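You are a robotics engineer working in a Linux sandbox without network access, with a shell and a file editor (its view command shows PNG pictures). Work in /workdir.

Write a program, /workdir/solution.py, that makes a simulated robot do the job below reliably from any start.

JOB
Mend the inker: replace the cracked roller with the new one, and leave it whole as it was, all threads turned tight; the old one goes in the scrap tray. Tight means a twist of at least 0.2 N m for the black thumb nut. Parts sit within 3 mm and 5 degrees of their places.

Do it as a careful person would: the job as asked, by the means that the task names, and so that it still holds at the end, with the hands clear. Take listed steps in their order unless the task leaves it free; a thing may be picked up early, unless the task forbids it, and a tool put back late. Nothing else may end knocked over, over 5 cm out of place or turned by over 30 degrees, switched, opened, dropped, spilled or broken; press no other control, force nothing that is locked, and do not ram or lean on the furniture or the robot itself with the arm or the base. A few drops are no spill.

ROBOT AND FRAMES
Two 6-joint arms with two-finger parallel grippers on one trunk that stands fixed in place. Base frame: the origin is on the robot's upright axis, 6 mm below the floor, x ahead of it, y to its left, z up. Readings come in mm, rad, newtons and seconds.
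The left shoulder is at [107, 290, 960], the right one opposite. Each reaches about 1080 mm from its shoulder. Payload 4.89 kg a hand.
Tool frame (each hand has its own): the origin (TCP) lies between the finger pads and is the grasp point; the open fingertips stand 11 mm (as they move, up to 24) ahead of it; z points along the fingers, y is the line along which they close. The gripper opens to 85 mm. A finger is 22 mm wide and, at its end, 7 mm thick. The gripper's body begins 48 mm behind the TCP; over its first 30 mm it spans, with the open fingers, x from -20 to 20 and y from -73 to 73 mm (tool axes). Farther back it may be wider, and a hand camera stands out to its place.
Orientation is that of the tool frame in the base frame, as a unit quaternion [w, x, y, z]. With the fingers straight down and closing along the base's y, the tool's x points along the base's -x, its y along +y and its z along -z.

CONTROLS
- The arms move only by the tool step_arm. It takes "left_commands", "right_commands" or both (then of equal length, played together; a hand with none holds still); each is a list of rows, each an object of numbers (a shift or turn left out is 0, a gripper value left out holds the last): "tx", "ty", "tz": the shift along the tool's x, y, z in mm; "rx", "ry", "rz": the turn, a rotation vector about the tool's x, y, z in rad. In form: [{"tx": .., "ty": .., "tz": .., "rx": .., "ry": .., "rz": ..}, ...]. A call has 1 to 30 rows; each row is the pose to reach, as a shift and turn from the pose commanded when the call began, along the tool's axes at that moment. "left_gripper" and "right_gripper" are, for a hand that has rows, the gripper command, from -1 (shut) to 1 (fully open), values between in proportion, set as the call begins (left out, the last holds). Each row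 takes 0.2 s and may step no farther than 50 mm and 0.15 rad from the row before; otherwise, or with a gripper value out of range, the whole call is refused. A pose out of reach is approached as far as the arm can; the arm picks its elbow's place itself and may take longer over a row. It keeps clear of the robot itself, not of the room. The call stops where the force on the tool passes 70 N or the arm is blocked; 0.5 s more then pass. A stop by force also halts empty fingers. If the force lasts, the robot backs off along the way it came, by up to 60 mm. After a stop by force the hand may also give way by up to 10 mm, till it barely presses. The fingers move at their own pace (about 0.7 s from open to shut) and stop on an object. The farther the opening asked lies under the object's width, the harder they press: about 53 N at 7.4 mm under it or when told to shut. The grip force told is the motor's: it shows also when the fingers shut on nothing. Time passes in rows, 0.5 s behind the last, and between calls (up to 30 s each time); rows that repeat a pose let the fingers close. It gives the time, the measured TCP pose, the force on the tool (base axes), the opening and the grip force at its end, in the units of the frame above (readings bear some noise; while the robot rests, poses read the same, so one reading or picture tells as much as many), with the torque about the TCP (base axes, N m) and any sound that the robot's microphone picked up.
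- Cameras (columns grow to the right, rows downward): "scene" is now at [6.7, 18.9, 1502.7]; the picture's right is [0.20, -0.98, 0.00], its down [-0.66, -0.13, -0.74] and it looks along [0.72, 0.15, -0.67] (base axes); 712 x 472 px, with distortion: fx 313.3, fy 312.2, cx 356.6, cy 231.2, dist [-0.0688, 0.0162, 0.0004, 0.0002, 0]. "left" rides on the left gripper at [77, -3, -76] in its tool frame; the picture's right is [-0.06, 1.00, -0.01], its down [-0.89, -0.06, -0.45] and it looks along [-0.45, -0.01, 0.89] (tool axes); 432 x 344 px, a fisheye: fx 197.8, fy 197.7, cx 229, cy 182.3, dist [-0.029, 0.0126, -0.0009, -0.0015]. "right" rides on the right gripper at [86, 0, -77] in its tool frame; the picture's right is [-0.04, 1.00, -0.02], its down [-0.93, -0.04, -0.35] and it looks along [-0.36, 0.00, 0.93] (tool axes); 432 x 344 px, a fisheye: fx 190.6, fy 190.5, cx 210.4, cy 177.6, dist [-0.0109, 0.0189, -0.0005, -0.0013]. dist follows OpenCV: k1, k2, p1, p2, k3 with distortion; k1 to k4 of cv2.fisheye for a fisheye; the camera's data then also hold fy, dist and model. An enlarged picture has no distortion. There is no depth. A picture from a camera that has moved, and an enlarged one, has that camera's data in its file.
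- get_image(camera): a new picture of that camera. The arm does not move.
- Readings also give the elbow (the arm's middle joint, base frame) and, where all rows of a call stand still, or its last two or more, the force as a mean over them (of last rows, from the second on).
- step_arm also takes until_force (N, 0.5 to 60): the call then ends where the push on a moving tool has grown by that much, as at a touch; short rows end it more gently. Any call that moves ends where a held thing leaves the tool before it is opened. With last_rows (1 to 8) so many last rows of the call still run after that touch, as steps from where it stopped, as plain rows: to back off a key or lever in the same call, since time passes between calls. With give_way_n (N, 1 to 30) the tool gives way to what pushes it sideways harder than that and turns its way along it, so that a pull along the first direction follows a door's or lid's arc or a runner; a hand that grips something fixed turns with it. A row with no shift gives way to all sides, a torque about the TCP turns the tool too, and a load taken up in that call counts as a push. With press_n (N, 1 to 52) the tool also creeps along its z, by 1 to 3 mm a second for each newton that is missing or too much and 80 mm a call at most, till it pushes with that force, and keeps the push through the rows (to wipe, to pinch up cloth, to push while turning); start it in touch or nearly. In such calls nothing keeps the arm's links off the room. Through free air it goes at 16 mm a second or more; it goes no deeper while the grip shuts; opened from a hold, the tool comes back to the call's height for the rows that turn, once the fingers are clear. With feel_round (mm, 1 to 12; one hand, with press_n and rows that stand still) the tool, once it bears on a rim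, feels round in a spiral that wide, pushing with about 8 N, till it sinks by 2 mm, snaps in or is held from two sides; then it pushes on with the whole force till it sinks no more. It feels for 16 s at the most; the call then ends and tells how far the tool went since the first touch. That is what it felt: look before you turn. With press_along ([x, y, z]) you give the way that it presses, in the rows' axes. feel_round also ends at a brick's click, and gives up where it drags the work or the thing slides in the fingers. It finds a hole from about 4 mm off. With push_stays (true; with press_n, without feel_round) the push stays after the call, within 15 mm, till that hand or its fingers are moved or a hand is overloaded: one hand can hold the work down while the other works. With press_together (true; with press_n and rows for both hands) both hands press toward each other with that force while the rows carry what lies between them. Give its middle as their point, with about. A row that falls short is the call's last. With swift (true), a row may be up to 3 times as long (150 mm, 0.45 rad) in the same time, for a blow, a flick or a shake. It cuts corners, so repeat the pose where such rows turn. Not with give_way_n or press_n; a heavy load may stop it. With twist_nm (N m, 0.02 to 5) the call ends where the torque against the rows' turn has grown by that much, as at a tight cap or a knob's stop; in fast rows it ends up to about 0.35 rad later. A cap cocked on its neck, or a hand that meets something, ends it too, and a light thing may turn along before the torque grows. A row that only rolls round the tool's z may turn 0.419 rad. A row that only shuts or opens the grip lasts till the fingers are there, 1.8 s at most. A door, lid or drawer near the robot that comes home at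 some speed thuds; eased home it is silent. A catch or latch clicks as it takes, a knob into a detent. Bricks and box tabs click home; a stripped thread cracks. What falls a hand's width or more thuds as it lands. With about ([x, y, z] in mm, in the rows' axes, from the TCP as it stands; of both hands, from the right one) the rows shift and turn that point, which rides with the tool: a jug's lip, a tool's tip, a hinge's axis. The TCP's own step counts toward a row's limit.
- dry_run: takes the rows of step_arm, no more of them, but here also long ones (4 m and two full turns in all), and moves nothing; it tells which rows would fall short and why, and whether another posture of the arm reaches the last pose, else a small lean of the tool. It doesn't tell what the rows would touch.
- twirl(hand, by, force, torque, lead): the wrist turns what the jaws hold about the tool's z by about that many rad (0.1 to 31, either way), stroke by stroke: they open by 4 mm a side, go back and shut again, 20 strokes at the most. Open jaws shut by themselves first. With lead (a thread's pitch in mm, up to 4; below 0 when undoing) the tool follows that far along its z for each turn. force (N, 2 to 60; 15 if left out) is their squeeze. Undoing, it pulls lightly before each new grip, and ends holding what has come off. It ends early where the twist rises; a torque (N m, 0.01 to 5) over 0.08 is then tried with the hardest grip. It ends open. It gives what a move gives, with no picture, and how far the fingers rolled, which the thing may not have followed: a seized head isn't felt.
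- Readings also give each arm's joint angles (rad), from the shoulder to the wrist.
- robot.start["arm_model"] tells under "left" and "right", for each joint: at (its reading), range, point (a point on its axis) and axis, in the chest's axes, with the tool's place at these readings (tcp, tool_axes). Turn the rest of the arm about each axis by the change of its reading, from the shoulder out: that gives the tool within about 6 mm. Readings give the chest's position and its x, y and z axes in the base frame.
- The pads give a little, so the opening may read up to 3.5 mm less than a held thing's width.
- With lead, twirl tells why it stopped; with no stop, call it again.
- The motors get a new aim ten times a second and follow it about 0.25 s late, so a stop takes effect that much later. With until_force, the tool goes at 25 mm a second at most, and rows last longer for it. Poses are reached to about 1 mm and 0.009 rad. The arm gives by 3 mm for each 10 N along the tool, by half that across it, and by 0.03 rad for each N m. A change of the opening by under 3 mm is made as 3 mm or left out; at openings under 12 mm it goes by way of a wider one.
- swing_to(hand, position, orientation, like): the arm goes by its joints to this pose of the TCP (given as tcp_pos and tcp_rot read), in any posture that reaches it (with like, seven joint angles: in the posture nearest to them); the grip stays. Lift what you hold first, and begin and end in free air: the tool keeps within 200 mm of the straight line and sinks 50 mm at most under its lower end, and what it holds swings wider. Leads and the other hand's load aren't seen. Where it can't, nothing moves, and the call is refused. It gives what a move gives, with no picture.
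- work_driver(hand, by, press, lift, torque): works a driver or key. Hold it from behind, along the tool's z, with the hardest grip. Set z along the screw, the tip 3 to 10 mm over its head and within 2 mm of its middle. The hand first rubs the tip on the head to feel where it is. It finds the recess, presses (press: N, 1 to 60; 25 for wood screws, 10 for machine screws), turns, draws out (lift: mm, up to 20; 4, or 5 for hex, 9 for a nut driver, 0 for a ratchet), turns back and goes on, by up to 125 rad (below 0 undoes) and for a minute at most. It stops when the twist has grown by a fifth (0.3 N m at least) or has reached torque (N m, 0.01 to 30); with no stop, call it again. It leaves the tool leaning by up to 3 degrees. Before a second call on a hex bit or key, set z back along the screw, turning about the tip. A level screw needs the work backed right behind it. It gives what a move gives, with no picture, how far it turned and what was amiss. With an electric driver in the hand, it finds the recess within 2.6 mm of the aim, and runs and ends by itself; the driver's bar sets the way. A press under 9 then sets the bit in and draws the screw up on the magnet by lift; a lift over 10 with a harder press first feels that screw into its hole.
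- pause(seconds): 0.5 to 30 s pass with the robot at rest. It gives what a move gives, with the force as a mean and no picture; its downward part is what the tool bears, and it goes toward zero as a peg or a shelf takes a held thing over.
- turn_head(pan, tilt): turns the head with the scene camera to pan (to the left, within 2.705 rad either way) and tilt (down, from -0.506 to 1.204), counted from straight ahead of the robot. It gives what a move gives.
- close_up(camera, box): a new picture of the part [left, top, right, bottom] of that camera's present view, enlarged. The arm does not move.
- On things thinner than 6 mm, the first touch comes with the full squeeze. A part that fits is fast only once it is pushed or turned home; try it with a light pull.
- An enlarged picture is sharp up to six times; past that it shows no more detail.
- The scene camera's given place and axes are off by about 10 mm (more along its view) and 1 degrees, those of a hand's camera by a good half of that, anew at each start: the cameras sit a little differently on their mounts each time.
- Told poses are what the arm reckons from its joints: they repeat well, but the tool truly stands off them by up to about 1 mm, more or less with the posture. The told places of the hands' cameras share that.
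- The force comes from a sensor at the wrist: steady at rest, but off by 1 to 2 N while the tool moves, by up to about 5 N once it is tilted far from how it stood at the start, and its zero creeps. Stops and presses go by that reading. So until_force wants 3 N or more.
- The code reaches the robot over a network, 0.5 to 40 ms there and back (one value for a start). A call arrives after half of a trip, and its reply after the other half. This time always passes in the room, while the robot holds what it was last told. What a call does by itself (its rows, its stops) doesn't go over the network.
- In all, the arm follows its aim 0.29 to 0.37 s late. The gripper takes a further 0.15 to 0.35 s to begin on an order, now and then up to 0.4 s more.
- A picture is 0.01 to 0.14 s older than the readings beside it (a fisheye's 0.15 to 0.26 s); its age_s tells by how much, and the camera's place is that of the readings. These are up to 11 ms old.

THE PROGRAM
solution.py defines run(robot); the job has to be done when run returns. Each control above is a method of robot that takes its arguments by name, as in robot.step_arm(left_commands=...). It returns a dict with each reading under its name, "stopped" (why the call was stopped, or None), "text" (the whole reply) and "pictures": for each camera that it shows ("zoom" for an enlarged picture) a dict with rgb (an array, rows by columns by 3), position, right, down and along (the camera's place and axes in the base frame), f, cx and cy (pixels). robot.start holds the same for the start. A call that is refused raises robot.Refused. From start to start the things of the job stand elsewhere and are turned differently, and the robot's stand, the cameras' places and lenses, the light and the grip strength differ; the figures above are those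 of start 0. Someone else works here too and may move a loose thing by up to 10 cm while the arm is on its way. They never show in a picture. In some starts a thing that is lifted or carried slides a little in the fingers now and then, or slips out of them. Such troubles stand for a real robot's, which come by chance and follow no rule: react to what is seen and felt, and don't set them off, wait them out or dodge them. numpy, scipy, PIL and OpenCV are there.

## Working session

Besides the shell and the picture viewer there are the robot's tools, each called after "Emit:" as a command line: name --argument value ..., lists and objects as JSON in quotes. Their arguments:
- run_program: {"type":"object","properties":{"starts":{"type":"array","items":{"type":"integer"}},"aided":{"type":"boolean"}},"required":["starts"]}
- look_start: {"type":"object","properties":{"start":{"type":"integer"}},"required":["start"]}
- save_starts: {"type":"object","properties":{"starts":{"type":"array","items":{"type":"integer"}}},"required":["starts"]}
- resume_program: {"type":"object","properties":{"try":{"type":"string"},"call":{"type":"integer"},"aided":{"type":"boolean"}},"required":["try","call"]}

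Start 0 reads:
time: 0.0
left_tcp_pos: [491.6, 433.3, 1185.2]
left_tcp_rot: [-0.001, 0.002, 1.0, 0.001]
left_ft_force: [-0.3, 0.0, 0.1]
left_moment: [-0.01, -0.04, 0.01]
left_gripper_width: 85.2
left_gripper_force: 0.1
left_joint angles: [-0.346, -0.185, 0.0, 1.628, 1.443, 1.573, -0.347]
left_elbow: [-11.1, 387.0, 1378.0]
right_tcp_pos: [387.6, -21.0, 1195.7]
right_tcp_rot: [0.001, 0.0, 1.0, 0.0]
right_ft_force: [0.0, 0.1, 0.0]
right_moment: [-0.01, -0.01, 0.0]
right_gripper_width: 85.2
right_gripper_force: 0.0
right_joint angles: [0.621, 0.023, 0.0, 1.412, 1.436, 1.571, 0.621]
right_elbow: [64.1, -409.2, 1385.0]
chest position: [-0.2, -0.1, 959.9]
chest axes: [[1.0, 0.0002, 0.0], [-0.0002, 1.0, 0.0], [0.0, 0.0, 1.0]]
head pan, tilt: [0.201, 0.738]
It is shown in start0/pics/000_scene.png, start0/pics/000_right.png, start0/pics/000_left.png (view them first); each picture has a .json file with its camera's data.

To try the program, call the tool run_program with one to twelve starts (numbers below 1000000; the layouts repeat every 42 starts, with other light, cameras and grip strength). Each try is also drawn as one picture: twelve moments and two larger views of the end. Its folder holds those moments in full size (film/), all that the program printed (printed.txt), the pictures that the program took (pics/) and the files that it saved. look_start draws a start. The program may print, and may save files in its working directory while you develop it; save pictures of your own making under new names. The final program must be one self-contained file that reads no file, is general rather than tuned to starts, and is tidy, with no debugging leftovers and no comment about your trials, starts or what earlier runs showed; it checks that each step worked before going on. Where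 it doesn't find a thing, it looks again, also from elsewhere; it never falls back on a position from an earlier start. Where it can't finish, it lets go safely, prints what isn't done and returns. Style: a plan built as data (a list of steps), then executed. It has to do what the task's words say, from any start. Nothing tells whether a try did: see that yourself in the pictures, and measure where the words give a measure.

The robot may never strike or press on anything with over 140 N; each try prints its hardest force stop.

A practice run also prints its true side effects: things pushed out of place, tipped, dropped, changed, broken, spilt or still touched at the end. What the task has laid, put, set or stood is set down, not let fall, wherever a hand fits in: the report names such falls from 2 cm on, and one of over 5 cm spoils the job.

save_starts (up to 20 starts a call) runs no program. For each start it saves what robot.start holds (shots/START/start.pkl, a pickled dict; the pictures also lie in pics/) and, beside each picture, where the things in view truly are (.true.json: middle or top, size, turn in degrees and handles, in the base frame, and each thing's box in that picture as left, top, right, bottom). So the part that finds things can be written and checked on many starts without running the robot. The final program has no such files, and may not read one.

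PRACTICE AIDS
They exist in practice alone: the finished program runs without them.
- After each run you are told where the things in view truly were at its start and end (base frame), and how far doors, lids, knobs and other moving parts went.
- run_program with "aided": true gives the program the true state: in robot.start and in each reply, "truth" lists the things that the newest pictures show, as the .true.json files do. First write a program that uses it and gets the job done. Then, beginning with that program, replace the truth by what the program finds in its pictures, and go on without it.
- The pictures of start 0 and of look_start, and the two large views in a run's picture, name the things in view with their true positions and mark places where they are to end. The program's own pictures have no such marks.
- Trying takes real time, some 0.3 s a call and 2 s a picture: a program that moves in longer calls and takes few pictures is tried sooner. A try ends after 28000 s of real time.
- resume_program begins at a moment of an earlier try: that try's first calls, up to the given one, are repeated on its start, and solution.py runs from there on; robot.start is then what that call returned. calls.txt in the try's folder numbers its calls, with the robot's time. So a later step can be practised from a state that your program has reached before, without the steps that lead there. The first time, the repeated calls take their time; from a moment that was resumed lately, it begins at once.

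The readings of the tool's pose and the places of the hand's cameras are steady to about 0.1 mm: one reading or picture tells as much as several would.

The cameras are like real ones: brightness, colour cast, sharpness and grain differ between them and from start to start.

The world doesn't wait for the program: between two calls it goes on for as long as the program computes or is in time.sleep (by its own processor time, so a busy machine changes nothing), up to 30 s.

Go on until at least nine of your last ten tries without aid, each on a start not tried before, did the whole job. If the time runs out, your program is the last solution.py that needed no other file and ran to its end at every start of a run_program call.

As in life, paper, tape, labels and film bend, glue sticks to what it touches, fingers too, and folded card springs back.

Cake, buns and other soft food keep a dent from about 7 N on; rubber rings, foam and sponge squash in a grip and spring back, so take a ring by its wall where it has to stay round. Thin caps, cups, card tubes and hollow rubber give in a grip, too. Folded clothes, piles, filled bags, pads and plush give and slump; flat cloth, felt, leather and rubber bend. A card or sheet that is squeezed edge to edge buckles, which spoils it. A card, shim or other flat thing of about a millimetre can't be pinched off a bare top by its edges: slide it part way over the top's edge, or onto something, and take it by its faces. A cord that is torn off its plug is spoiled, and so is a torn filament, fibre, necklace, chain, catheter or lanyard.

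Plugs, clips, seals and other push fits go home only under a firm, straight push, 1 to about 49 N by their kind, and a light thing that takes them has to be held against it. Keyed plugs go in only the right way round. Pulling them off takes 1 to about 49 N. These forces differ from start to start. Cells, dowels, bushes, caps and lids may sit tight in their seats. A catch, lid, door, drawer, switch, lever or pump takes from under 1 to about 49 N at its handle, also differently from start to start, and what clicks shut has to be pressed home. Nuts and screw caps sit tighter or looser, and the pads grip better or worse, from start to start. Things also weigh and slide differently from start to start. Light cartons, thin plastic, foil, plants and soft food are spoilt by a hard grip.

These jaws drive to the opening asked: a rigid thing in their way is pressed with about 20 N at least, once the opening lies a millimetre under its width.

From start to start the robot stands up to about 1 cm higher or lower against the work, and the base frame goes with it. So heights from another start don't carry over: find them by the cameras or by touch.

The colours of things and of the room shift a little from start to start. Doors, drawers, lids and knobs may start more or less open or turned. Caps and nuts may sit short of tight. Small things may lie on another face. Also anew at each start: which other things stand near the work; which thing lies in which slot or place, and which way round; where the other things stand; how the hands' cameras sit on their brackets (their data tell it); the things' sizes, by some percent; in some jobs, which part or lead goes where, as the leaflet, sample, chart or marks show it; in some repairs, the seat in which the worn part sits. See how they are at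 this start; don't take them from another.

```bash
cd /workdir; ls -laR . | head -50; cat start0/pics/*.json; nproc; free -g; python3 -c "import cv2, scipy, numpy; print(cv2.__version__, scipy.__version__, numpy.__version__)"
```

```text
.:
total 16
drwxr-xr-x  4 agent agent 4096 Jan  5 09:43 .
drwxr-xr-x 22 root  root  4096 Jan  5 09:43 ..
drwxr-xr-x  2 agent agent 4096 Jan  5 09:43 pics
drwxr-xr-x  3 agent agent 4096 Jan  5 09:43 start0

./pics:
total 8
drwxr-xr-x 2 agent agent 4096 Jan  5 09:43 .
drwxr-xr-x 4 agent agent 4096 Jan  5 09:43 ..

./start0:
total 12
drwxr-xr-x 3 agent agent 4096 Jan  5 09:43 .
drwxr-xr-x 4 agent agent 4096 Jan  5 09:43 ..
drwxr-xr-x 2 agent agent 4096 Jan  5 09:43 pics

./start0/pics:
total 876
drwxr-xr-x 2 agent agent   4096 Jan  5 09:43 .
drwxr-xr-x 3 agent agent   4096 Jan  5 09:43 ..
-rw-r--r-- 1 agent agent    273 Jan  1  1970 000_left.json
-rw-r--r-- 1 agent agent 206419 Jan  1  1970 000_left.png
-rw-r--r-- 1 agent agent    271 Jan  1  1970 000_right.json
-rw-r--r-- 1 agent agent 210751 Jan  1  1970 000_right.png
-rw-r--r-- 1 agent agent    271 Jan  1  1970 000_scene.json
-rw-r--r-- 1 agent agent 452117 Jan  1  1970 000_scene.png
{"position": [414.1, 430.7, 1262.7], "right": [0.0587, 0.9981, 0.0163], "down": [0.8905, -0.0598, 0.4512], "along": [0.4513, -0.012, -0.8923], "f": 197.8, "cx": 229.0, "cy": 182.3, "fy": 197.7, "dist": [-0.029, 0.0126, -0.0009, -0.0015], "model": "fisheye", "age_s": 0.241}{"position": [301.1, -20.0, 1271.8], "right": [0.041, 0.999, 0.0158], "down": [0.9333, -0.0439, 0.3562], "along": [0.3565, 0.0002, -0.9343], "f": 190.6, "cx": 210.4, "cy": 177.6, "fy": 190.5, "dist": [-0.0109, 0.0189, -0.0005, -0.0013], "model": "fisheye", "age_s": 0.24}{"position": [6.7, 18.9, 1502.7], "right": [0.2001, -0.9798, 0.0], "down":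 [-0.6598, -0.1348, -0.7392], "along": [0.7243, 0.1479, -0.6735], "f": 313.3, "cx": 356.6, "cy": 231.2, "fy": 312.2, "dist": [-0.0688, 0.0162, 0.0004, 0.0002, 0], "model": "radial", "age_s": 0.028}2
               total        used        free      shared  buff/cache   available
Mem:               3           0           3           0           0           3
Swap:              0           0           0
4.12.0 1.16.1 2.3.5
```

View /workdir/start0/pics/000_scene.png

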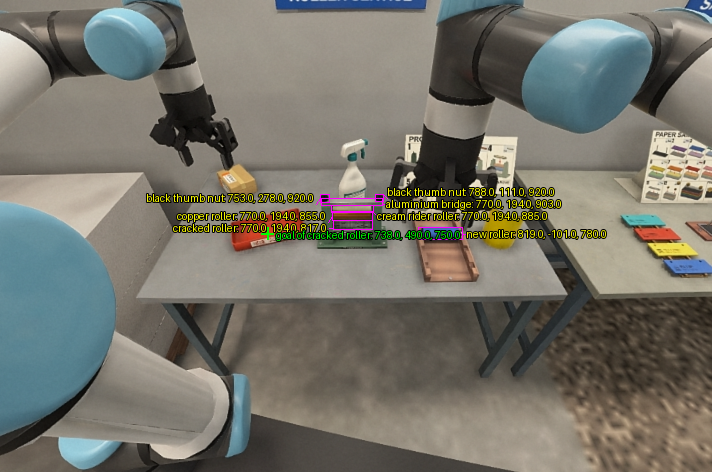

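View /workdir/start0/pics/000_right.png

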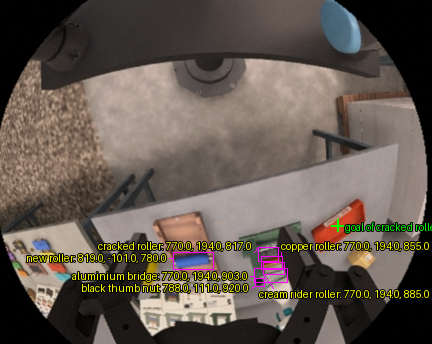

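View /workdir/start0/pics/000_left.png

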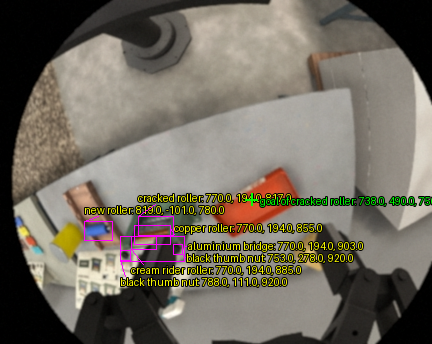

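Emit:
save_starts --starts '[0,1,2,3,4,5,6,7,8,9,10,11,12,13,14,15,16,17,18,19]'

```text
shots/0: start.pkl, pics/000_scene.true.json, pics/000_right.true.json, pics/000_left.true.json
shots/1: start.pkl, pics/000_scene.true.json, pics/000_right.true.json, pics/000_left.true.json
shots/2: start.pkl, pics/000_scene.true.json, pics/000_right.true.json, pics/000_left.true.json
shots/3: start.pkl, pics/000_scene.true.json, pics/000_right.true.json, pics/000_left.true.json
shots/4: start.pkl, pics/000_scene.true.json, pics/000_right.true.json, pics/000_left.true.json
shots/5: start.pkl, pics/000_scene.true.json, pics/000_right.true.json, pics/000_left.true.json
shots/6: start.pkl, pics/000_scene.true.json, pics/000_right.true.json, pics/000_left.true.json
shots/7: start.pkl, pics/000_scene.true.json, pics/000_right.true.json, pics/000_left.true.json
shots/8: start.pkl, pics/000_scene.true.json, pics/000_right.true.json, pics/000_left.true.json
shots/9: start.pkl, pics/000_scene.true.json, pics/000_right.true.json, pics/000_left.true.json
shots/10: start.pkl, pics/000_scene.true.json, pics/000_right.true.json, pics/000_left.true.json
shots/11: start.pkl, pics/000_scene.true.json, pics/000_right.true.json, pics/000_left.true.json
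shots/12: start.pkl, pics/000_scene.true.json, pics/000_right.true.json, pics/000_left.true.json
shots/13: start.pkl, pics/000_scene.true.json, pics/000_right.true.json, pics/000_left.true.json
shots/14: start.pkl, pics/000_scene.true.json, pics/000_right.true.json, pics/000_left.true.json
shots/15: start.pkl, pics/000_scene.true.json, pics/000_right.true.json, pics/000_left.true.json
shots/16: start.pkl, pics/000_scene.true.json, pics/000_right.true.json, pics/000_left.true.json
shots/17: start.pkl, pics/000_scene.true.json, pics/000_right.true.json, pics/000_left.true.json
shots/18: start.pkl, pics/000_scene.true.json, pics/000_right.true.json, pics/000_left.true.json
shots/19: start.pkl, pics/000_scene.true.json, pics/000_right.true.json, pics/000_left.true.json
```

Emit:
look_start --start 1

```text
time: 0.0
left_tcp_pos: [538.0, 157.9, 1103.7]
left_tcp_rot: [-0.001, 0.0, 1.0, 0.0]
left_ft_force: [0.2, 0.0, -0.1]
left_moment: [0.01, 0.03, 0.0]
left_gripper_width: 85.2
left_gripper_force: 0.1
left_joint angles: [0.253, 0.091, 0.0, 1.576, 1.665, 1.571, 0.253]
left_elbow: [95.0, 403.9, 1383.1]
right_tcp_pos: [522.7, -329.6, 1171.1]
right_tcp_rot: [0.001, 0.001, 1.0, 0.0]
right_ft_force: [0.0, 0.1, -0.1]
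right_moment: [0.0, 0.0, 0.0]
right_gripper_width: 85.2
right_gripper_force: 0.2
right_joint angles: [-0.094, -0.093, 0.0, 1.587, 1.496, 1.571, -0.094]
right_elbow: [21.8, -409.0, 1383.2]
chest position: [-0.1, -0.2, 960.1]
chest axes: [[1.0, 0.0, 0.0], [0.0, 1.0, 0.0], [0.0, 0.0, 1.0]]
head pan, tilt: [0.005, 0.712]
pictures: runs/002_start1/pics/000_scene.png, runs/002_start1/pics/000_right.png, runs/002_start1/pics/000_left.png
```

```bash
cd /workdir; cat shots/0/pics/000_scene.true.json; echo; cat shots/1/pics/000_scene.true.json; echo; python3 -c "
import pickle
d=pickle.load(open('shots/0/start.pkl','rb'))
for k,v in d.items():
    if k=='pictures':
        for c,p in v.items(): print(c,{a:(b if a!='rgb' else (b.shape,b.dtype)) for a,b in p.items()})
    else: print(k,':',v)
"
```

```text
{"time_s": 0.0, "things": [{"name": "cream rider roller", "centre": [770.0, 194.0, 885.0], "size": [148.0, 26.0, 26.0], "yaw": -78.0, "tilt": 0, "foot_top_z": [872.0, 898.0], "box": [331, 205, 373, 212]}, {"name": "copper roller", "centre": [770.0, 194.0, 855.0], "size": [148.0, 34.0, 34.0], "yaw": -78.0, "tilt": 0, "foot_top_z": [838.0, 872.0], "box": [332, 211, 372, 220]}, {"name": "new roller", "centre": [819.0, -101.0, 780.0], "size": [148.0, 42.0, 42.0], "yaw": -79.0, "tilt": 34, "foot_top_z": [751.0, 809.0], "box": [418, 227, 462, 239]}, {"name": "aluminium bridge", "centre": [770.0, 194.0, 903.0], "size": [189.0, 23.0, 19.0], "yaw": -78.0, "tilt": 0, "foot_top_z": [893.0, 913.0], "box": [321, 198, 382, 205]}, {"name": "black thumb nut", "centre": [753.0, 278.0, 920.0], "size": [26.0, 26.0, 14.0], "yaw": -78.0, "tilt": 0, "foot_top_z": [913.0, 927.0], "box": [320, 194, 329, 202]}, {"name": "black thumb nut", "centre": [788.0, 111.0, 920.0], "size": [26.0, 26.0, 14.0], "yaw":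 -78.0, "tilt": 0, "foot_top_z": [913.0, 927.0], "box": [375, 194, 383, 201]}, {"name": "cracked roller", "centre": [770.0, 194.0, 817.0], "size": [148.0, 42.0, 42.0], "yaw": -78.0, "tilt": 0, "foot_top_z": [796.0, 838.0], "box": [333, 220, 372, 229]}, {"name": "scrap tray inside", "top": [738.0, 490.0, 750.0], "size": [239.0, 114.0], "yaw": -60.0}]}
{"time_s": 0.0, "things": [{"name": "cream rider roller", "centre": [813.0, -71.0, 875.0], "size": [151.0, 27.0, 27.0], "yaw": -89.0, "tilt": 0, "foot_top_z": [862.0, 889.0], "box": [360, 223, 395, 230]}, {"name": "copper roller", "centre": [813.0, -71.0, 844.0], "size": [151.0, 35.0, 35.0], "yaw": -89.0, "tilt": 0, "foot_top_z": [827.0, 862.0], "box": [360, 229, 394, 237]}, {"name": "new roller", "centre": [806.0, -371.0, 769.0], "size": [151.0, 42.0, 42.0], "yaw": -89.0, "tilt": 11, "foot_top_z": [744.0, 794.0], "box": [433, 243, 471, 253]}, {"name": "aluminium bridge", "centre": [813.0, -71.0, 894.0], "size": [193.0, 23.0, 20.0], "yaw": -89.0, "tilt": 0, "foot_top_z": [884.0, 904.0], "box": [351, 217, 404, 224]}, {"name": "black thumb nut", "centre": [812.0, 16.0, 911.0], "size": [27.0, 27.0, 14.0], "yaw": -89.0, "tilt": 0, "foot_top_z": [904.0, 918.0], "box": [350, 215, 357, 222]}, {"name": "black thumb nut", "centre": [815.0, -157.0, 911.0], "size": [27.0, 27.0, 14.0], "yaw": -89.0, "tilt": 0, "foot_top_z": [904.0, 918.0], "box": [398, 214, 405, 221]}, {"name": "cracked roller", "centre": [813.0, -71.0, 806.0], "size": [151.0, 42.0, 42.0], "yaw": -89.0, "tilt": 0, "foot_top_z": [785.0, 827.0], "box": [360, 236, 393, 245]}, {"name": "scrap tray inside", "top": [835.0, 228.0, 738.0], "size": [208.0, 115.0], "yaw": -108.0}, {"name": "vacuum flask", "centre": [687.0, 501.0, 867.0], "size": [76.0, 76.0, 265.0], "yaw": -168.0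, "tilt": 0, "foot_top_z": [734.0, 999.0], "box": [187, 214, 236, 283]}]}
stopped : None
text : time: 0.0
left_tcp_pos: [491.6, 433.3, 1185.2]
left_tcp_rot: [-0.001, 0.002, 1.0, 0.001]
left_ft_force: [-0.3, 0.0, 0.1]
left_moment: [-0.01, -0.04, 0.01]
left_gripper_width: 85.2
left_gripper_force: 0.1
left_joint angles: [-0.346, -0.185, 0.0, 1.628, 1.443, 1.573, -0.347]
left_elbow: [-11.1, 387.0, 1378.0]
right_tcp_pos: [387.6, -21.0, 1195.7]
right_tcp_rot: [0.001, 0.0, 1.0, 0.0]
right_ft_force: [0.0, 0.1, 0.0]
right_moment: [-0.01, -0.01, 0.0]
right_gripper_width: 85.2
right_gripper_force: 0.0
right_joint angles: [0.621, 0.023, 0.0, 1.412, 1.436, 1.571, 0.621]
right_elbow: [64.1, -409.2, 1385.0]
chest position: [-0.2, -0.1, 959.9]
chest axes: [[1.0, 0.0002, 0.0], [-0.0002, 1.0, 0.0], [0.0, 0.0, 1.0]]
head pan, tilt: [0.201, 0.738]
time : 0.0
left_tcp_pos : [491.6, 433.3, 1185.2]
left_tcp_rot : [-0.001, 0.002, 1.0, 0.001]
left_ft_force : [-0.3, 0.0, 0.1]
left_moment : [-0.01, -0.04, 0.01]
left_gripper_width : 85.2
left_gripper_force : 0.1
left_joint angles : [-0.346, -0.185, 0.0, 1.628, 1.443, 1.573, -0.347]
left_elbow : [-11.1, 387.0, 1378.0]
right_tcp_pos : [387.6, -21.0, 1195.7]
right_tcp_rot : [0.001, 0.0, 1.0, 0.0]
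right_ft_force : [0.0, 0.1, 0.0]
right_moment : [-0.01, -0.01, 0.0]
right_gripper_width : 85.2
right_gripper_force : 0.0
right_joint angles : [0.621, 0.023, 0.0, 1.412, 1.436, 1.571, 0.621]
right_elbow : [64.1, -409.2, 1385.0]
chest position : [-0.2, -0.1, 959.9]
chest axes : [[1.0, 0.0002, 0.0], [-0.0002, 1.0, 0.0], [0.0, 0.0, 1.0]]
head pan, tilt : [0.201, 0.738]
scene {'position': array([   6.7,   18.9, 1502.7]), 'right': array([ 0.2001, -0.9798,  0.    ]), 'down': array([-0.6598, -0.1348, -0.7392]), 'along': array([ 0.7243,  0.1479, -0.6735]), 'f': 313.3, 'cx': 356.6, 'cy': 231.2, 'fy': 312.2, 'dist': array([-0.0688,  0.0162,  0.0004,  0.0002,  0.    ]), 'model': 'radial', 'age_s': 0.028, 'rgb': ((472, 712, 3), dtype('uint8'))}
right {'position': array([ 301.1,  -20. , 1271.8]), 'right': array([0.041 , 0.999 , 0.0158]), 'down': array([ 0.9333, -0.0439,  0.3562]), 'along': array([ 3.565e-01,  2.000e-04, -9.343e-01]), 'f': 190.6, 'cx': 210.4, 'cy': 177.6, 'fy': 190.5, 'dist': array([-0.0109,  0.0189, -0.0005, -0.0013]), 'model': 'fisheye', 'age_s': 0.24, 'rgb': ((344, 432, 3), dtype('uint8'))}
left {'position': array([ 414.1,  430.7, 1262.7]), 'right': array([0.0587, 0.9981, 0.0163]), 'down': array([ 0.8905, -0.0598,  0.4512]), 'along': array([ 0.4513, -0.012 , -0.8923]), 'f': 197.8, 'cx': 229.0, 'cy': 182.3, 'fy': 197.7, 'dist': array([-0.029 ,  0.0126, -0.0009, -0.0015]), 'model': 'fisheye', 'age_s': 0.241, 'rgb': ((344, 432, 3), dtype('uint8'))}
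arm_model : {'left': {'at': [-0.34488, -0.18466, 0.00017, 1.62909, 1.44356, 1.57272, -0.34784], 'range': [[-2.96706, 2.96706], [-1.65806, 1.95477], [0.0, 0.0], [0.03491, 2.86234], [-1.15192, 4.76475], [-2.96706, 2.96706], [-3.05433, 3.05433]], 'point': [[60.0, 420.0, 0.0], [106.7, 290.1, 0.0], [106.7, 290.1, 0.0], [-11.1, 387.0, 417.8], [354.9, 518.5, 467.2], [397.8, 399.0, 467.2], [491.8, 433.0, 367.1]], 'axis': [[0.0, 0.0, -1.0], [-0.3381, 0.9411, 0.0], [0.0, 0.0, 0.0], [-0.3381, 0.9411, 0.0], [0.3381, -0.9411, 0.0], [0.9411, 0.3381, -0.0007], [0.0014, -0.0016, 1.0]], 'slides': [False, False, False, False, False, False, False], 'tcp': [491.6, 433.2, 225.1], 'tool_axes': [[-1.0, 0.0029, 0.0014], [0.0029, 1.0, 0.0016], [-0.0014, 0.0016, -1.0]]}, 'right': {'at': [0.62116, 0.02321, 0.0, 1.41249, 1.43693, 1.57115, 0.62064], 'range': [[-2.96706, 2.96706], [-1.65806, 1.95477], [0.0, 0.0], [0.03491, 2.86234], [-1.15192, 4.76475], [-2.96706, 2.96706], [-3.05433, 3.05433]], 'point': [[60.0, -420.0, 0.0], [-20.3, -307.8, 0.0], [-20.3, -307.8, 0.0], [63.9, -408.6, 424.9], [379.8, -182.5, 477.7], [305.9, -79.3, 477.7], [387.3, -21.0, 377.9]], 'axis': [[0.0, 0.0, 1.0], [-0.5819, 0.8132, 0.0], [0.0, 0.0, 0.0], [-0.5819, 0.8132, 0.0], [0.5819, -0.8132, 0.0], [-0.8132, -0.5819, -0.0013], [0.0013, 0.0005, -1.0]], 'slides': [False, False, False, False, False, False, False], 'tcp': [387.5, -21.0, 235.8], 'tool_axes': [[-1.0, -0.0005, -0.0013], [-0.0005, 1.0, 0.0005], [0.0013, 0.0005, -1.0]]}}
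```

View /workdir/runs/002_start1/pics/000_scene.png

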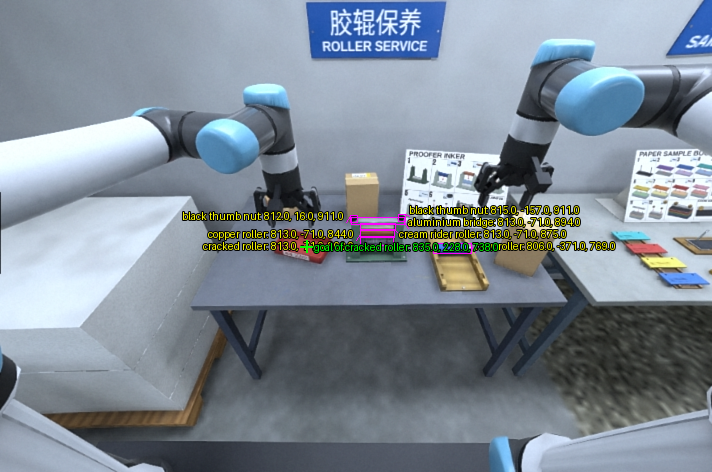

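Emit:
save_starts --starts '[20,21,22,23,24,25,26,27,28,29,30,31,32,33,34,35,36,37,38,39]'

```text
shots/20: start.pkl, pics/000_scene.true.json, pics/000_right.true.json, pics/000_left.true.json
shots/21: start.pkl, pics/000_scene.true.json, pics/000_right.true.json, pics/000_left.true.json
shots/22: start.pkl, pics/000_scene.true.json, pics/000_right.true.json, pics/000_left.true.json
shots/23: start.pkl, pics/000_scene.true.json, pics/000_right.true.json, pics/000_left.true.json
shots/24: start.pkl, pics/000_scene.true.json, pics/000_right.true.json, pics/000_left.true.json
shots/25: start.pkl, pics/000_scene.true.json, pics/000_right.true.json, pics/000_left.true.json
shots/26: start.pkl, pics/000_scene.true.json, pics/000_right.true.json, pics/000_left.true.json
shots/27: start.pkl, pics/000_scene.true.json, pics/000_right.true.json, pics/000_left.true.json
shots/28: start.pkl, pics/000_scene.true.json, pics/000_right.true.json, pics/000_left.true.json
shots/29: start.pkl, pics/000_scene.true.json, pics/000_right.true.json, pics/000_left.true.json
shots/30: start.pkl, pics/000_scene.true.json, pics/000_right.true.json, pics/000_left.true.json
shots/31: start.pkl, pics/000_scene.true.json, pics/000_right.true.json, pics/000_left.true.json
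shots/32: start.pkl, pics/000_scene.true.json, pics/000_right.true.json, pics/000_left.true.json
shots/33: start.pkl, pics/000_scene.true.json, pics/000_right.true.json, pics/000_left.true.json
shots/34: start.pkl, pics/000_scene.true.json, pics/000_right.true.json, pics/000_left.true.json
shots/35: start.pkl, pics/000_scene.true.json, pics/000_right.true.json, pics/000_left.true.json
shots/36: start.pkl, pics/000_scene.true.json, pics/000_right.true.json, pics/000_left.true.json
shots/37: start.pkl, pics/000_scene.true.json, pics/000_right.true.json, pics/000_left.true.json
shots/38: start.pkl, pics/000_scene.true.json, pics/000_right.true.json, pics/000_left.true.json
shots/39: start.pkl, pics/000_scene.true.json, pics/000_right.true.json, pics/000_left.true.json
```

Emit:
save_starts --starts '[40,41,42,43,44,45,46,47,48,49,50,51,52,53,54,55,56,57,58,59]'

```text
shots/40: start.pkl, pics/000_scene.true.json, pics/000_right.true.json, pics/000_left.true.json
shots/41: start.pkl, pics/000_scene.true.json, pics/000_right.true.json, pics/000_left.true.json
shots/42: start.pkl, pics/000_scene.true.json, pics/000_right.true.json, pics/000_left.true.json
shots/43: start.pkl, pics/000_scene.true.json, pics/000_right.true.json, pics/000_left.true.json
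shots/44: start.pkl, pics/000_scene.true.json, pics/000_right.true.json, pics/000_left.true.json
shots/45: start.pkl, pics/000_scene.true.json, pics/000_right.true.json, pics/000_left.true.json
shots/46: start.pkl, pics/000_scene.true.json, pics/000_right.true.json, pics/000_left.true.json
shots/47: start.pkl, pics/000_scene.true.json, pics/000_right.true.json, pics/000_left.true.json
shots/48: start.pkl, pics/000_scene.true.json, pics/000_right.true.json, pics/000_left.true.json
shots/49: start.pkl, pics/000_scene.true.json, pics/000_right.true.json, pics/000_left.true.json
shots/50: start.pkl, pics/000_scene.true.json, pics/000_right.true.json, pics/000_left.true.json
shots/51: start.pkl, pics/000_scene.true.json, pics/000_right.true.json, pics/000_left.true.json
shots/52: start.pkl, pics/000_scene.true.json, pics/000_right.true.json, pics/000_left.true.json
shots/53: start.pkl, pics/000_scene.true.json, pics/000_right.true.json, pics/000_left.true.json
shots/54: start.pkl, pics/000_scene.true.json, pics/000_right.true.json, pics/000_left.true.json
shots/55: start.pkl, pics/000_scene.true.json, pics/000_right.true.json, pics/000_left.true.json
shots/56: start.pkl, pics/000_scene.true.json, pics/000_right.true.json, pics/000_left.true.json
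shots/57: start.pkl, pics/000_scene.true.json, pics/000_right.true.json, pics/000_left.true.json
shots/58: start.pkl, pics/000_scene.true.json, pics/000_right.true.json, pics/000_left.true.json
shots/59: start.pkl, pics/000_scene.true.json, pics/000_right.true.json, pics/000_left.true.json
```

```bash
cd /workdir; cat > tab.py <<'E'
import json,glob,pickle
for s in range(60):
    T={}
    for c in ['scene','left','right']:
        for t in json.load(open(f'shots/{s}/pics/000_{c}.true.json'))['things']:
            T[(t['name'],tuple(t.get('centre',t.get('top'))))]=t
    d=pickle.load(open(f'shots/{s}/start.pkl','rb'))
    print('==',s,d['head pan, tilt'],d['chest position'])
    for (n,c),t in T.items():
        print('   ',n,[int(x) for x in c],[int(x) for x in t['size']],t['yaw'],t.get('tilt'),t.get('foot_top_z'))
E
python3 tab.py | head -230
```

```text
== 0 [0.201, 0.738] [-0.2, -0.1, 959.9]
    cream rider roller [770, 194, 885] [148, 26, 26] -78.0 0 [872.0, 898.0]
    copper roller [770, 194, 855] [148, 34, 34] -78.0 0 [838.0, 872.0]
    new roller [819, -101, 780] [148, 42, 42] -79.0 34 [751.0, 809.0]
    aluminium bridge [770, 194, 903] [189, 23, 19] -78.0 0 [893.0, 913.0]
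    black thumb nut [753, 278, 920] [26, 26, 14] -78.0 0 [913.0, 927.0]
    black thumb nut [788, 111, 920] [26, 26, 14] -78.0 0 [913.0, 927.0]
    cracked roller [770, 194, 817] [148, 42, 42] -78.0 0 [796.0, 838.0]
    scrap tray inside [738, 490, 750] [239, 114] -60.0 None None
== 1 [0.005, 0.712] [-0.1, -0.2, 960.1]
    cream rider roller [813, -71, 875] [151, 27, 27] -89.0 0 [862.0, 889.0]
    copper roller [813, -71, 844] [151, 35, 35] -89.0 0 [827.0, 862.0]
    new roller [806, -371, 769] [151, 42, 42] -89.0 11 [744.0, 794.0]
    aluminium bridge [813, -71, 894] [193, 23, 20] -89.0 0 [884.0, 904.0]
    black thumb nut [812, 16, 911] [27, 27, 14] -89.0 0 [904.0, 918.0]
    black thumb nut [815, -157, 911] [27, 27, 14] -89.0 0 [904.0, 918.0]
    cracked roller [813, -71, 806] [151, 42, 42] -89.0 0 [785.0, 827.0]
    scrap tray inside [835, 228, 738] [208, 115] -108.0 None None
    vacuum flask [687, 501, 867] [76, 76, 265] -168.0 0 [734.0, 999.0]
== 2 [-0.007, 0.66] [0.0, -0.2, 960.0]
    cream rider roller [810, -36, 896] [165, 30, 30] -96.0 0 [881.0, 911.0]
    copper roller [810, -36, 862] [165, 38, 38] -96.0 0 [843.0, 881.0]
    new roller [765, -333, 779] [165, 46, 46] -96.0 11 [752.0, 806.0]
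    aluminium bridge [810, -36, 916] [211, 25, 22] -96.0 0 [905.0, 927.0]
    black thumb nut [821, 58, 935] [30, 30, 16] -96.0 0 [927.0, 943.0]
    black thumb nut [800, -131, 935] [30, 30, 16] -96.0 0 [927.0, 943.0]
    cracked roller [810, -36, 820] [165, 46, 46] -96.0 0 [797.0, 843.0]
    scrap tray inside [899, 244, 745] [238, 108] -106.0 None None
== 3 [0.087, 0.656] [0.1, -0.1, 960.0]
    cream rider roller [777, -109, 881] [148, 26, 26] -101.0 0 [868.0, 894.0]
    copper roller [777, -109, 851] [148, 34, 34] -101.0 0 [834.0, 868.0]
    new roller [702, -400, 777] [148, 42, 42] -101.0 11 [752.0, 801.0]
    aluminium bridge [777, -109, 899] [189, 23, 19] -101.0 0 [889.0, 909.0]
    black thumb nut [793, -26, 916] [26, 26, 14] -101.0 0 [909.0, 923.0]
    black thumb nut [760, -192, 916] [26, 26, 14] -101.0 0 [909.0, 923.0]
    cracked roller [777, -109, 813] [148, 42, 42] -101.0 0 [792.0, 834.0]
    scrap tray inside [877, 193, 747] [241, 115] -119.0 None None
== 4 [0.08, 0.689] [0.0, -0.3, 959.9]
    cream rider roller [834, 14, 893] [160, 29, 29] -92.0 0 [878.0, 907.0]
    copper roller [834, 14, 860] [160, 37, 37] -92.0 0 [841.0, 878.0]
    new roller [817, -286, 780] [160, 45, 45] -92.0 26 [749.0, 810.0]
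    aluminium bridge [834, 14, 912] [205, 25, 21] -92.0 0 [902.0, 923.0]
    black thumb nut [837, 106, 930] [29, 29, 15] -92.0 0 [923.0, 938.0]
    black thumb nut [831, -78, 930] [29, 29, 15] -92.0 0 [923.0, 938.0]
    cracked roller [834, 14, 819] [160, 45, 45] -92.0 0 [796.0, 841.0]
    scrap tray inside [894, 320, 746] [214, 118] -90.0 None None
== 5 [0.042, 0.745] [0.0, -0.2, 960.2]
    cream rider roller [811, -10, 881] [158, 28, 28] -104.0 0 [867.0, 895.0]
    copper roller [811, -10, 848] [158, 36, 36] -104.0 0 [830.0, 867.0]
    new roller [724, -297, 769] [158, 44, 44] -104.0 26 [739.0, 799.0]
    aluminium bridge [811, -10, 900] [202, 24, 21] -104.0 0 [890.0, 911.0]
    black thumb nut [832, 78, 918] [28, 28, 15] -104.0 0 [911.0, 926.0]
    black thumb nut [789, -98, 918] [28, 28, 15] -104.0 0 [911.0, 926.0]
    cracked roller [811, -10, 808] [158, 44, 44] -104.0 0 [786.0, 830.0]
    scrap tray inside [916, 283, 737] [211, 110] -113.0 None None
== 6 [0.026, 0.721] [0.1, 0.1, 960.1]
    cream rider roller [785, -17, 873] [151, 27, 27] -92.0 0 [859.0, 886.0]
    copper roller [785, -17, 842] [151, 35, 35] -92.0 0 [825.0, 859.0]
    new roller [763, -316, 766] [151, 42, 42] -92.0 11 [741.0, 791.0]
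    aluminium bridge [785, -17, 891] [192, 23, 20] -92.0 0 [881.0, 901.0]
    black thumb nut [788, 70, 908] [27, 27, 14] -92.0 0 [901.0, 916.0]
    black thumb nut [782, -104, 908] [27, 27, 14] -92.0 0 [901.0, 916.0]
    cracked roller [785, -17, 803] [151, 42, 42] -92.0 0 [782.0, 825.0]
    scrap tray inside [837, 302, 736] [231, 108] -82.0 None None
    scrap tray [837, 302, 753] [237, 113, 42] -82.0 0 [732.0, 774.0]
== 7 [0.033, 0.693] [-0.0, -0.2, 960.1]
    cream rider roller [804, 14, 887] [150, 27, 27] -90.0 0 [874.0, 901.0]
    copper roller [804, 14, 856] [150, 35, 35] -90.0 0 [839.0, 874.0]
    new roller [795, -286, 781] [150, 42, 42] -90.0 11 [756.0, 806.0]
    aluminium bridge [804, 14, 906] [192, 23, 20] -90.0 0 [896.0, 915.0]
    black thumb nut [804, 100, 923] [27, 27, 14] -90.0 0 [915.0, 930.0]
    black thumb nut [805, -72, 923] [27, 27, 14] -90.0 0 [915.0, 930.0]
    cracked roller [804, 14, 818] [150, 42, 42] -90.0 0 [797.0, 839.0]
    scrap tray inside [818, 321, 751] [234, 111] -82.0 None None
== 8 [-0.093, 0.773] [0.2, 0.0, 960.1]
    cream rider roller [785, -72, 898] [169, 30, 30] -96.0 0 [883.0, 914.0]
    copper roller [785, -72, 864] [169, 39, 39] -96.0 0 [845.0, 883.0]
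    new roller [741, -369, 779] [169, 47, 47] -96.0 11 [751.0, 807.0]
    aluminium bridge [785, -72, 919] [216, 26, 22] -96.0 0 [908.0, 930.0]
    black thumb nut [796, 24, 938] [30, 30, 16] -96.0 0 [930.0, 946.0]
    black thumb nut [774, -168, 938] [30, 30, 16] -96.0 0 [930.0, 946.0]
    cracked roller [785, -72, 821] [169, 47, 47] -96.0 0 [797.0, 845.0]
    scrap tray inside [842, 232, 745] [230, 123] -111.0 None None
== 9 [0.047, 0.719] [0.1, 0.0, 960.1]
    cream rider roller [799, 28, 878] [154, 27, 27] -103.0 0 [865.0, 892.0]
    copper roller [799, 28, 847] [154, 35, 35] -103.0 0 [829.0, 865.0]
    new roller [719, -262, 770] [154, 43, 43] -103.0 11 [744.0, 795.0]
    aluminium bridge [799, 28, 897] [196, 24, 20] -103.0 0 [887.0, 907.0]
    black thumb nut [820, 114, 915] [27, 27, 15] -103.0 0 [907.0, 922.0]
    black thumb nut [779, -58, 915] [27, 27, 15] -103.0 0 [907.0, 922.0]
    cracked roller [799, 28, 808] [154, 43, 43] -103.0 0 [786.0, 829.0]
    scrap tray inside [884, 316, 739] [236, 111] -96.0 None None
    vacuum flask [704, 375, 867] [76, 76, 265] -163.0 0 [734.0, 999.0]
== 10 [-0.087, 0.569] [0.1, -0.0, 960.2]
    cream rider roller [784, -6, 884] [150, 27, 27] -90.0 0 [871.0, 897.0]
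    copper roller [784, -6, 853] [150, 34, 34] -90.0 0 [836.0, 871.0]
    new roller [767, -306, 778] [150, 42, 42] -90.0 11 [753.0, 803.0]
    aluminium bridge [784, -6, 902] [191, 23, 20] -90.0 0 [893.0, 912.0]
    black thumb nut [785, 80, 919] [27, 27, 14] -90.0 0 [912.0, 926.0]
    black thumb nut [784, -92, 919] [27, 27, 14] -90.0 0 [912.0, 926.0]
    cracked roller [784, -6, 815] [150, 42, 42] -90.0 0 [794.0, 836.0]
    scrap tray inside [801, 307, 748] [229, 116] -103.0 None None
== 11 [-0.168, 0.691] [0.1, -0.2, 960.1]
    cream rider roller [805, -168, 887] [157, 28, 28] -102.0 0 [873.0, 901.0]
    copper roller [805, -168, 855] [157, 36, 36] -102.0 0 [837.0, 873.0]
    new roller [729, -458, 776] [157, 44, 44] -102.0 11 [750.0, 802.0]
    aluminium bridge [805, -168, 906] [200, 24, 20] -102.0 0 [896.0, 916.0]
    black thumb nut [824, -80, 924] [28, 28, 15] -102.0 0 [916.0, 931.0]
    black thumb nut [787, -256, 924] [28, 28, 15] -102.0 0 [916.0, 931.0]
    cracked roller [805, -168, 815] [157, 44, 44] -102.0 0 [793.0, 837.0]
    scrap tray inside [886, 124, 745] [238, 119] -99.0 None None
== 12 [0.049, 0.698] [-0.1, 0.0, 960.1]
    cream rider roller [806, 9, 883] [160, 29, 29] -102.0 0 [869.0, 897.0]
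    copper roller [806, 9, 851] [160, 37, 37] -102.0 0 [832.0, 869.0]
    new roller [731, -282, 770] [160, 45, 45] -102.0 11 [744.0, 797.0]
    aluminium bridge [806, 9, 903] [204, 24, 21] -102.0 0 [892.0, 913.0]
    black thumb nut [825, 99, 921] [29, 29, 15] -102.0 0 [913.0, 928.0]
    black thumb nut [787, -81, 921] [29, 29, 15] -102.0 0 [913.0, 928.0]
    cracked roller [806, 9, 810] [160, 45, 45] -102.0 0 [787.0, 832.0]
    scrap tray inside [904, 285, 738] [226, 118] -96.0 None None
== 13 [0.229, 0.731] [-0.1, -0.1, 959.9]
    cream rider roller [769, 161, 881] [158, 28, 28] -81.0 0 [867.0, 895.0]
    copper roller [769, 161, 849] [158, 36, 36] -81.0 0 [831.0, 867.0]
    new roller [808, -136, 770] [158, 44, 44] -81.0 11 [744.0, 796.0]
    aluminium bridge [769, 161, 900] [201, 24, 21] -81.0 0 [890.0, 911.0]
    black thumb nut [754, 251, 918] [28, 28, 15] -81.0 0 [911.0, 926.0]
    black thumb nut [784, 72, 918] [28, 28, 15] -81.0 0 [911.0, 926.0]
    cracked roller [769, 161, 809] [158, 44, 44] -81.0 0 [786.0, 831.0]
    scrap tray inside [763, 472, 737] [212, 112] -84.0 None None
== 14 [0.082, 0.593] [0.0, 0.0, 959.9]
    cream rider roller [768, 141, 893] [155, 28, 28] -78.0 0 [879.0, 907.0]
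    copper roller [768, 141, 861] [155, 36, 36] -78.0 0 [844.0, 879.0]
    new roller [818, -155, 784] [155, 44, 44] -78.0 11 [758.0, 809.0]
    aluminium bridge [768, 141, 912] [198, 24, 20] -78.0 0 [902.0, 922.0]
    black thumb nut [749, 228, 930] [28, 28, 15] -78.0 0 [922.0, 937.0]
    black thumb nut [787, 54, 930] [28, 28, 15] -78.0 0 [922.0, 937.0]
    cracked roller [768, 141, 822] [155, 44, 44] -78.0 0 [800.0, 844.0]
    scrap tray inside [735, 469, 752] [233, 109] -74.0 None None
    tall can with yellow ink [533, 457, 824] [114, 114, 152] 158.0 0 [748.0, 900.0]
== 15 [0.024, 0.709] [0.0, 0.1, 960.1]
    cream rider roller [800, 30, 880] [148, 26, 26] -95.0 0 [867.0, 893.0]
    copper roller [800, 30, 850] [148, 34, 34] -95.0 0 [833.0, 867.0]
    new roller [757, -267, 775] [148, 42, 42] -95.0 11 [751.0, 800.0]
    aluminium bridge [800, 30, 898] [189, 23, 19] -95.0 0 [888.0, 908.0]
    black thumb nut [808, 115, 915] [26, 26, 14] -95.0 0 [908.0, 922.0]
    black thumb nut [792, -55, 915] [26, 26, 14] -95.0 0 [908.0, 922.0]
    cracked roller [800, 30, 812] [148, 42, 42] -95.0 0 [791.0, 833.0]
    scrap tray inside [847, 311, 745] [210, 110] -84.0 None None
== 16 [0.033, 0.71] [-0.1, -0.1, 960.1]
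    cream rider roller [786, 34, 870] [148, 26, 26] -88.0 0 [857.0, 883.0]
    copper roller [786, 34, 840] [148, 34, 34] -88.0 0 [823.0, 857.0]
    new roller [782, -267, 766] [148, 42, 42] -88.0 11 [741.0, 790.0]
    aluminium bridge [786, 34, 888] [189, 23, 19] -88.0 0 [878.0, 898.0]
    black thumb nut [783, 119, 905] [26, 26, 14] -88.0 0 [898.0, 912.0]
    black thumb nut [789, -51, 905] [26, 26, 14] -88.0 0 [898.0, 912.0]
    cracked roller [786, 34, 802] [148, 42, 42] -88.0 0 [781.0, 823.0]
    scrap tray inside [820, 354, 736] [226, 108] -76.0 None None
    tall can with yellow ink [590, 571, 808] [114, 114, 152] 75.0 0 [732.0, 884.0]
    scrap tray [820, 354, 752] [232, 114, 41] -76.0 0 [732.0, 773.0]
== 17 [0.049, 0.56] [-0.0, 0.1, 959.9]
    cream rider roller [769, -11, 882] [155, 28, 28] -91.0 0 [868.0, 896.0]
    copper roller [769, -11, 851] [155, 36, 36] -91.0 0 [833.0, 868.0]
    new roller [749, -311, 773] [155, 44, 44] -91.0 11 [747.0, 798.0]
    aluminium bridge [769, -11, 901] [198, 24, 20] -91.0 0 [891.0, 911.0]
    black thumb nut [770, 78, 919] [28, 28, 15] -91.0 0 [911.0, 926.0]
    black thumb nut [767, -100, 919] [28, 28, 15] -91.0 0 [911.0, 926.0]
    cracked roller [769, -11, 811] [155, 44, 44] -91.0 0 [789.0, 833.0]
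    scrap tray inside [786, 296, 741] [209, 113] -97.0 None None
== 18 [-0.094, 0.719] [0.0, 0.0, 960.0]
    cream rider roller [805, -106, 876] [149, 27, 27] -97.0 0 [863.0, 889.0]
    copper roller [805, -106, 846] [149, 34, 34] -97.0 0 [829.0, 863.0]
    new roller [756, -402, 771] [149, 42, 42] -97.0 26 [743.0, 799.0]
    aluminium bridge [805, -106, 894] [190, 23, 19] -97.0 0 [885.0, 904.0]
    black thumb nut [816, -21, 911] [27, 27, 14] -97.0 0 [904.0, 918.0]
    black thumb nut [794, -190, 911] [27, 27, 14] -97.0 0 [904.0, 918.0]
    cracked roller [805, -106, 808] [149, 42, 42] -97.0 0 [787.0, 829.0]
    scrap tray inside [864, 191, 741] [229, 120] -79.0 None None
== 19 [-0.225, 0.703] [-0.2, 0.1, 959.9]
    cream rider roller [804, -156, 891] [162, 29, 29] -99.0 0 [876.0, 905.0]
    copper roller [804, -156, 857] [162, 37, 37] -99.0 0 [839.0, 876.0]
    new roller [747, -451, 776] [162, 45, 45] -99.0 11 [750.0, 803.0]
    aluminium bridge [804, -156, 910] [206, 25, 21] -99.0 0 [900.0, 921.0]
    black thumb nut [819, -64, 929] [29, 29, 15] -99.0 0 [921.0, 936.0]
    black thumb nut [789, -248, 929] [29, 29, 15] -99.0 0 [921.0, 936.0]
    cracked roller [804, -156, 816] [162, 45, 45] -99.0 0 [793.0, 839.0]
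    scrap tray inside [891, 109, 744] [217, 123] -88.0 None None
== 20 [0.127, 0.714] [0.2, -0.1, 960.0]
    cream rider roller [793, 50, 893] [154, 28, 28] -91.0 0 [880.0, 907.0]
    copper roller [793, 50, 862] [154, 35, 35] -91.0 0 [844.0, 880.0]
    new roller [779, -250, 785] [154, 43, 43] -91.0 26 [756.0, 814.0]
    aluminium bridge [793, 50, 912] [197, 24, 20] -91.0 0 [902.0, 923.0]
    black thumb nut [794, 139, 930] [28, 28, 15] -91.0 0 [923.0, 937.0]
    black thumb nut [791, -39, 930] [28, 28, 15] -91.0 0 [923.0, 937.0]
    cracked roller [793, 50, 823] [154, 43, 43] -91.0 0 [801.0, 844.0]
    scrap tray inside [842, 358, 753] [237, 122] -108.0 None None
    leather ink dabber [621, 202, 799] [56, 56, 100] 124.0 0 [749.0, 849.0]
== 21 [0.194, 0.567] [-0.2, 0.1, 960.1]
    cream rider roller [809, -4, 897] [160, 29, 29] -87.0 0 [883.0, 911.0]
    copper roller [809, -4, 864] [160, 37, 37] -87.0 0 [846.0, 883.0]
    new roller [812, -304, 784] [160, 45, 45] -87.0 11 [757.0, 810.0]
    aluminium bridge [809, -4, 917] [205, 25, 21] -87.0 0 [906.0, 927.0]
    black thumb nut [804, 88, 935] [29, 29, 15] -87.0 0 [927.0, 943.0]
    black thumb nut [814, -96, 935] [29, 29, 15] -87.0 0 [927.0, 943.0]
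    cracked roller [809, -4, 823] [160, 45, 45] -87.0 0 [801.0, 846.0]
    scrap tray inside [824, 294, 751] [211, 121] -95.0 None None
== 22 [0.227, 0.745] [-0.0, 0.1, 960.2]
    cream rider roller [774, 236, 874] [150, 27, 27] -76.0 0 [861.0, 888.0]
    copper roller [774, 236, 843] [150, 35, 35] -76.0 0 [826.0, 861.0]
    new roller [829, -59, 768] [150, 42, 42] -76.0 26 [740.0, 796.0]
    aluminium bridge [774, 236, 893] [192, 23, 20] -76.0 0 [883.0, 902.0]
    black thumb nut [753, 320, 910] [27, 27, 14] -76.0 0 [902.0, 917.0]
    black thumb nut [795, 152, 910] [27, 27, 14] -76.0 0 [902.0, 917.0]
    cracked roller [774, 236, 805] [150, 42, 42] -76.0 0 [784.0, 826.0]
    scrap tray inside [725, 539, 738] [223, 118] -94.0 None None
    scrap tray [725, 539, 755] [229, 124, 42] -94.0 0 [733.0, 776.0]
== 23 [0.096, 0.726] [-0.0, -0.1, 960.1]
    cream rider roller [799, 131, 895] [167, 30, 30] -83.0 0 [880.0, 910.0]
    copper roller [799, 131, 861] [167, 38, 38] -83.0 0 [841.0, 880.0]
    new roller [823, -168, 777] [167, 47, 47] -83.0 11 [749.0, 804.0]
    aluminium bridge [799, 131, 915] [213, 26, 22] -83.0 0 [904.0, 926.0]
    black thumb nut [788, 227, 934] [30, 30, 16] -83.0 0 [926.0, 942.0]
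    black thumb nut [810, 36, 934] [30, 30, 16] -83.0 0 [926.0, 942.0]
    cracked roller [799, 131, 818] [167, 47, 47] -83.0 0 [795.0, 841.0]
    scrap tray inside [823, 425, 743] [214, 108] -100.0 None None
== 24 [0.065, 0.679] [0.0, 0.1, 960.0]
    cream rider roller [794, -23, 893] [162, 29, 29] -85.0 0 [878.0, 907.0]
    copper roller [794, -23, 859] [162, 37, 37] -85.0 0 [841.0, 878.0]
    new roller [808, -323, 778] [162, 46, 46] -85.0 11 [751.0, 805.0]
    aluminium bridge [794, -23, 913] [207, 25, 21] -85.0 0 [902.0, 923.0]
    black thumb nut [786, 70, 931] [29, 29, 16] -85.0 0 [923.0, 939.0]Traceback (most recent call last):
  File "/workdir/tab.py", line 10, in <module>
    print('   ',n,[int(x) for x in c],[int(x) for x in t['size']],t['yaw'],t.get('tilt'),t.get('foot_top_z'))
    ~~~~~^^^^^^^^^^^^^^^^^^^^^^^^^^^^^^^^^^^^^^^^^^^^^^^^^^^^^^^^^^^^^^^^^^^^^^^^^^^^^^^^^^^^^^^^^^^^^^^^^^^^
BrokenPipeError: [Errno 32] Broken pipe
```

```bash
cd /workdir; mkdir -p dev; cat > dev/base.py <<'E'
import numpy as np, cv2, pickle, time
from scipy.spatial.transform import Rotation as Rot

def quat_to_R(q): return Rot.from_quat([q[1],q[2],q[3],q[0]]).as_matrix()
def R_to_quat(R):
    x,y,z,w=Rot.from_matrix(R).as_quat(); return [float(w),float(x),float(y),float(z)]
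def rotz(a): return Rot.from_rotvec([0,0,a]).as_matrix()
def rot(v): return Rot.from_rotvec(v).as_matrix()
DOWN=np.diag([-1.,1,-1])
class Bot:
    def __init__(s,robot):
        s.r=robot; s.last=robot.start
        s.cmd={h:s.meas(h) for h in('left','right')}
    def meas(s,h): return np.array(s.last[h+'_tcp_pos'],float),quat_to_R(s.last[h+'_tcp_rot'])
    def rows(s,h,p,R,step=40,ang=0.13):
        p0,R0=s.meas(h)
        d=R0.T@(np.array(p)-p0); rv=Rot.from_matrix(R0.T@R).as_rotvec()
        n=max(1,int(np.ceil(max(np.linalg.norm(d)/step,np.linalg.norm(rv)/ang))))
        return [dict(zip(('tx','ty','tz','rx','ry','rz'),map(float,np.r_[d,rv]*(i+1)/n))) for i in range(n)]
    def move(s,h,p,R,grip=None,step=40,**kw):
        a={h+'_commands':s.rows(h,p,R,step)}
        if grip is not None: a[h+'_gripper']=grip
        s.last=s.r.step_arm(**a,**kw)
        return s.last
def save(name,obj): pickle.dump(obj,open(name+'.pkl','wb'))
E
cat dev/base.py > solution.py; cat >> solution.py <<'E'
def proj(c,P):
    d=np.array(P,float)-c['position']; x,y,z=d@c['right'],d@c['down'],d@c['along']
    return c['cx']+c['f']*x/z, c['cy']+c['f']*y/z
def run(robot):
    b=Bot(robot)
    print(robot.start['truth'])
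    T=robot.start['truth']
    if isinstance(T,dict): T=T.get('things',T)
    T={t['name']:t for t in T}
    c=np.array(T['copper roller']['centre'])
    r=b.move('right',[450,-450,1200],DOWN); print(r['text'],r['pictures'].keys())
    r=b.move('left',[450,650,1200],DOWN)
    sc=robot.get_image(camera='scene'); print(sc['text']); cam=sc['pictures']['scene']
    for P,w in [(c,60),(T['new roller']['centre'],60),(T['scrap tray inside']['top'],60),(np.array(T['new roller']['centre'])+[250,0,100],70)]:
        u,v=proj(cam,P)
        z=robot.close_up(camera='scene',box=[int(u-w),int(v-w*.66),int(u+w),int(v+w*.66)])
        print(z['text'],{k:(v if k!='rgb' else v.shape) for k,v in z['pictures']['zoom'].items()})
    yaw=np.radians(T['copper roller']['yaw']+90)
    Rz=rotz(yaw)
    b.move('left',c+Rz@[-60,0,180],Rz@DOWN); robot.get_image(camera='left')
    b.move('left',c+Rz@[-120,0,100],Rz@rot([0,-0.5,0])@DOWN); robot.get_image(camera='left')
    z=robot.close_up(camera='left',box=[100,80,350,280])
    print(z['text'],{k:(v if k!='rgb' else v.shape) for k,v in z['pictures']['zoom'].items()})
    b.move('left',c+Rz@[-130,0,40],Rz@rot([0,-0.8,0])@DOWN); robot.get_image(camera='left')
    z=robot.close_up(camera='left',box=[100,80,350,280])
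    b.move('left',c+Rz@[-60,0,180],Rz@DOWN)
    b.move('left',c+Rz@[0,60,140],Rz@rotz(-np.pi/2)@DOWN); robot.get_image(camera='left')
    z=robot.close_up(camera='left',box=[100,80,350,280])
E
```

```text
(no output)
```

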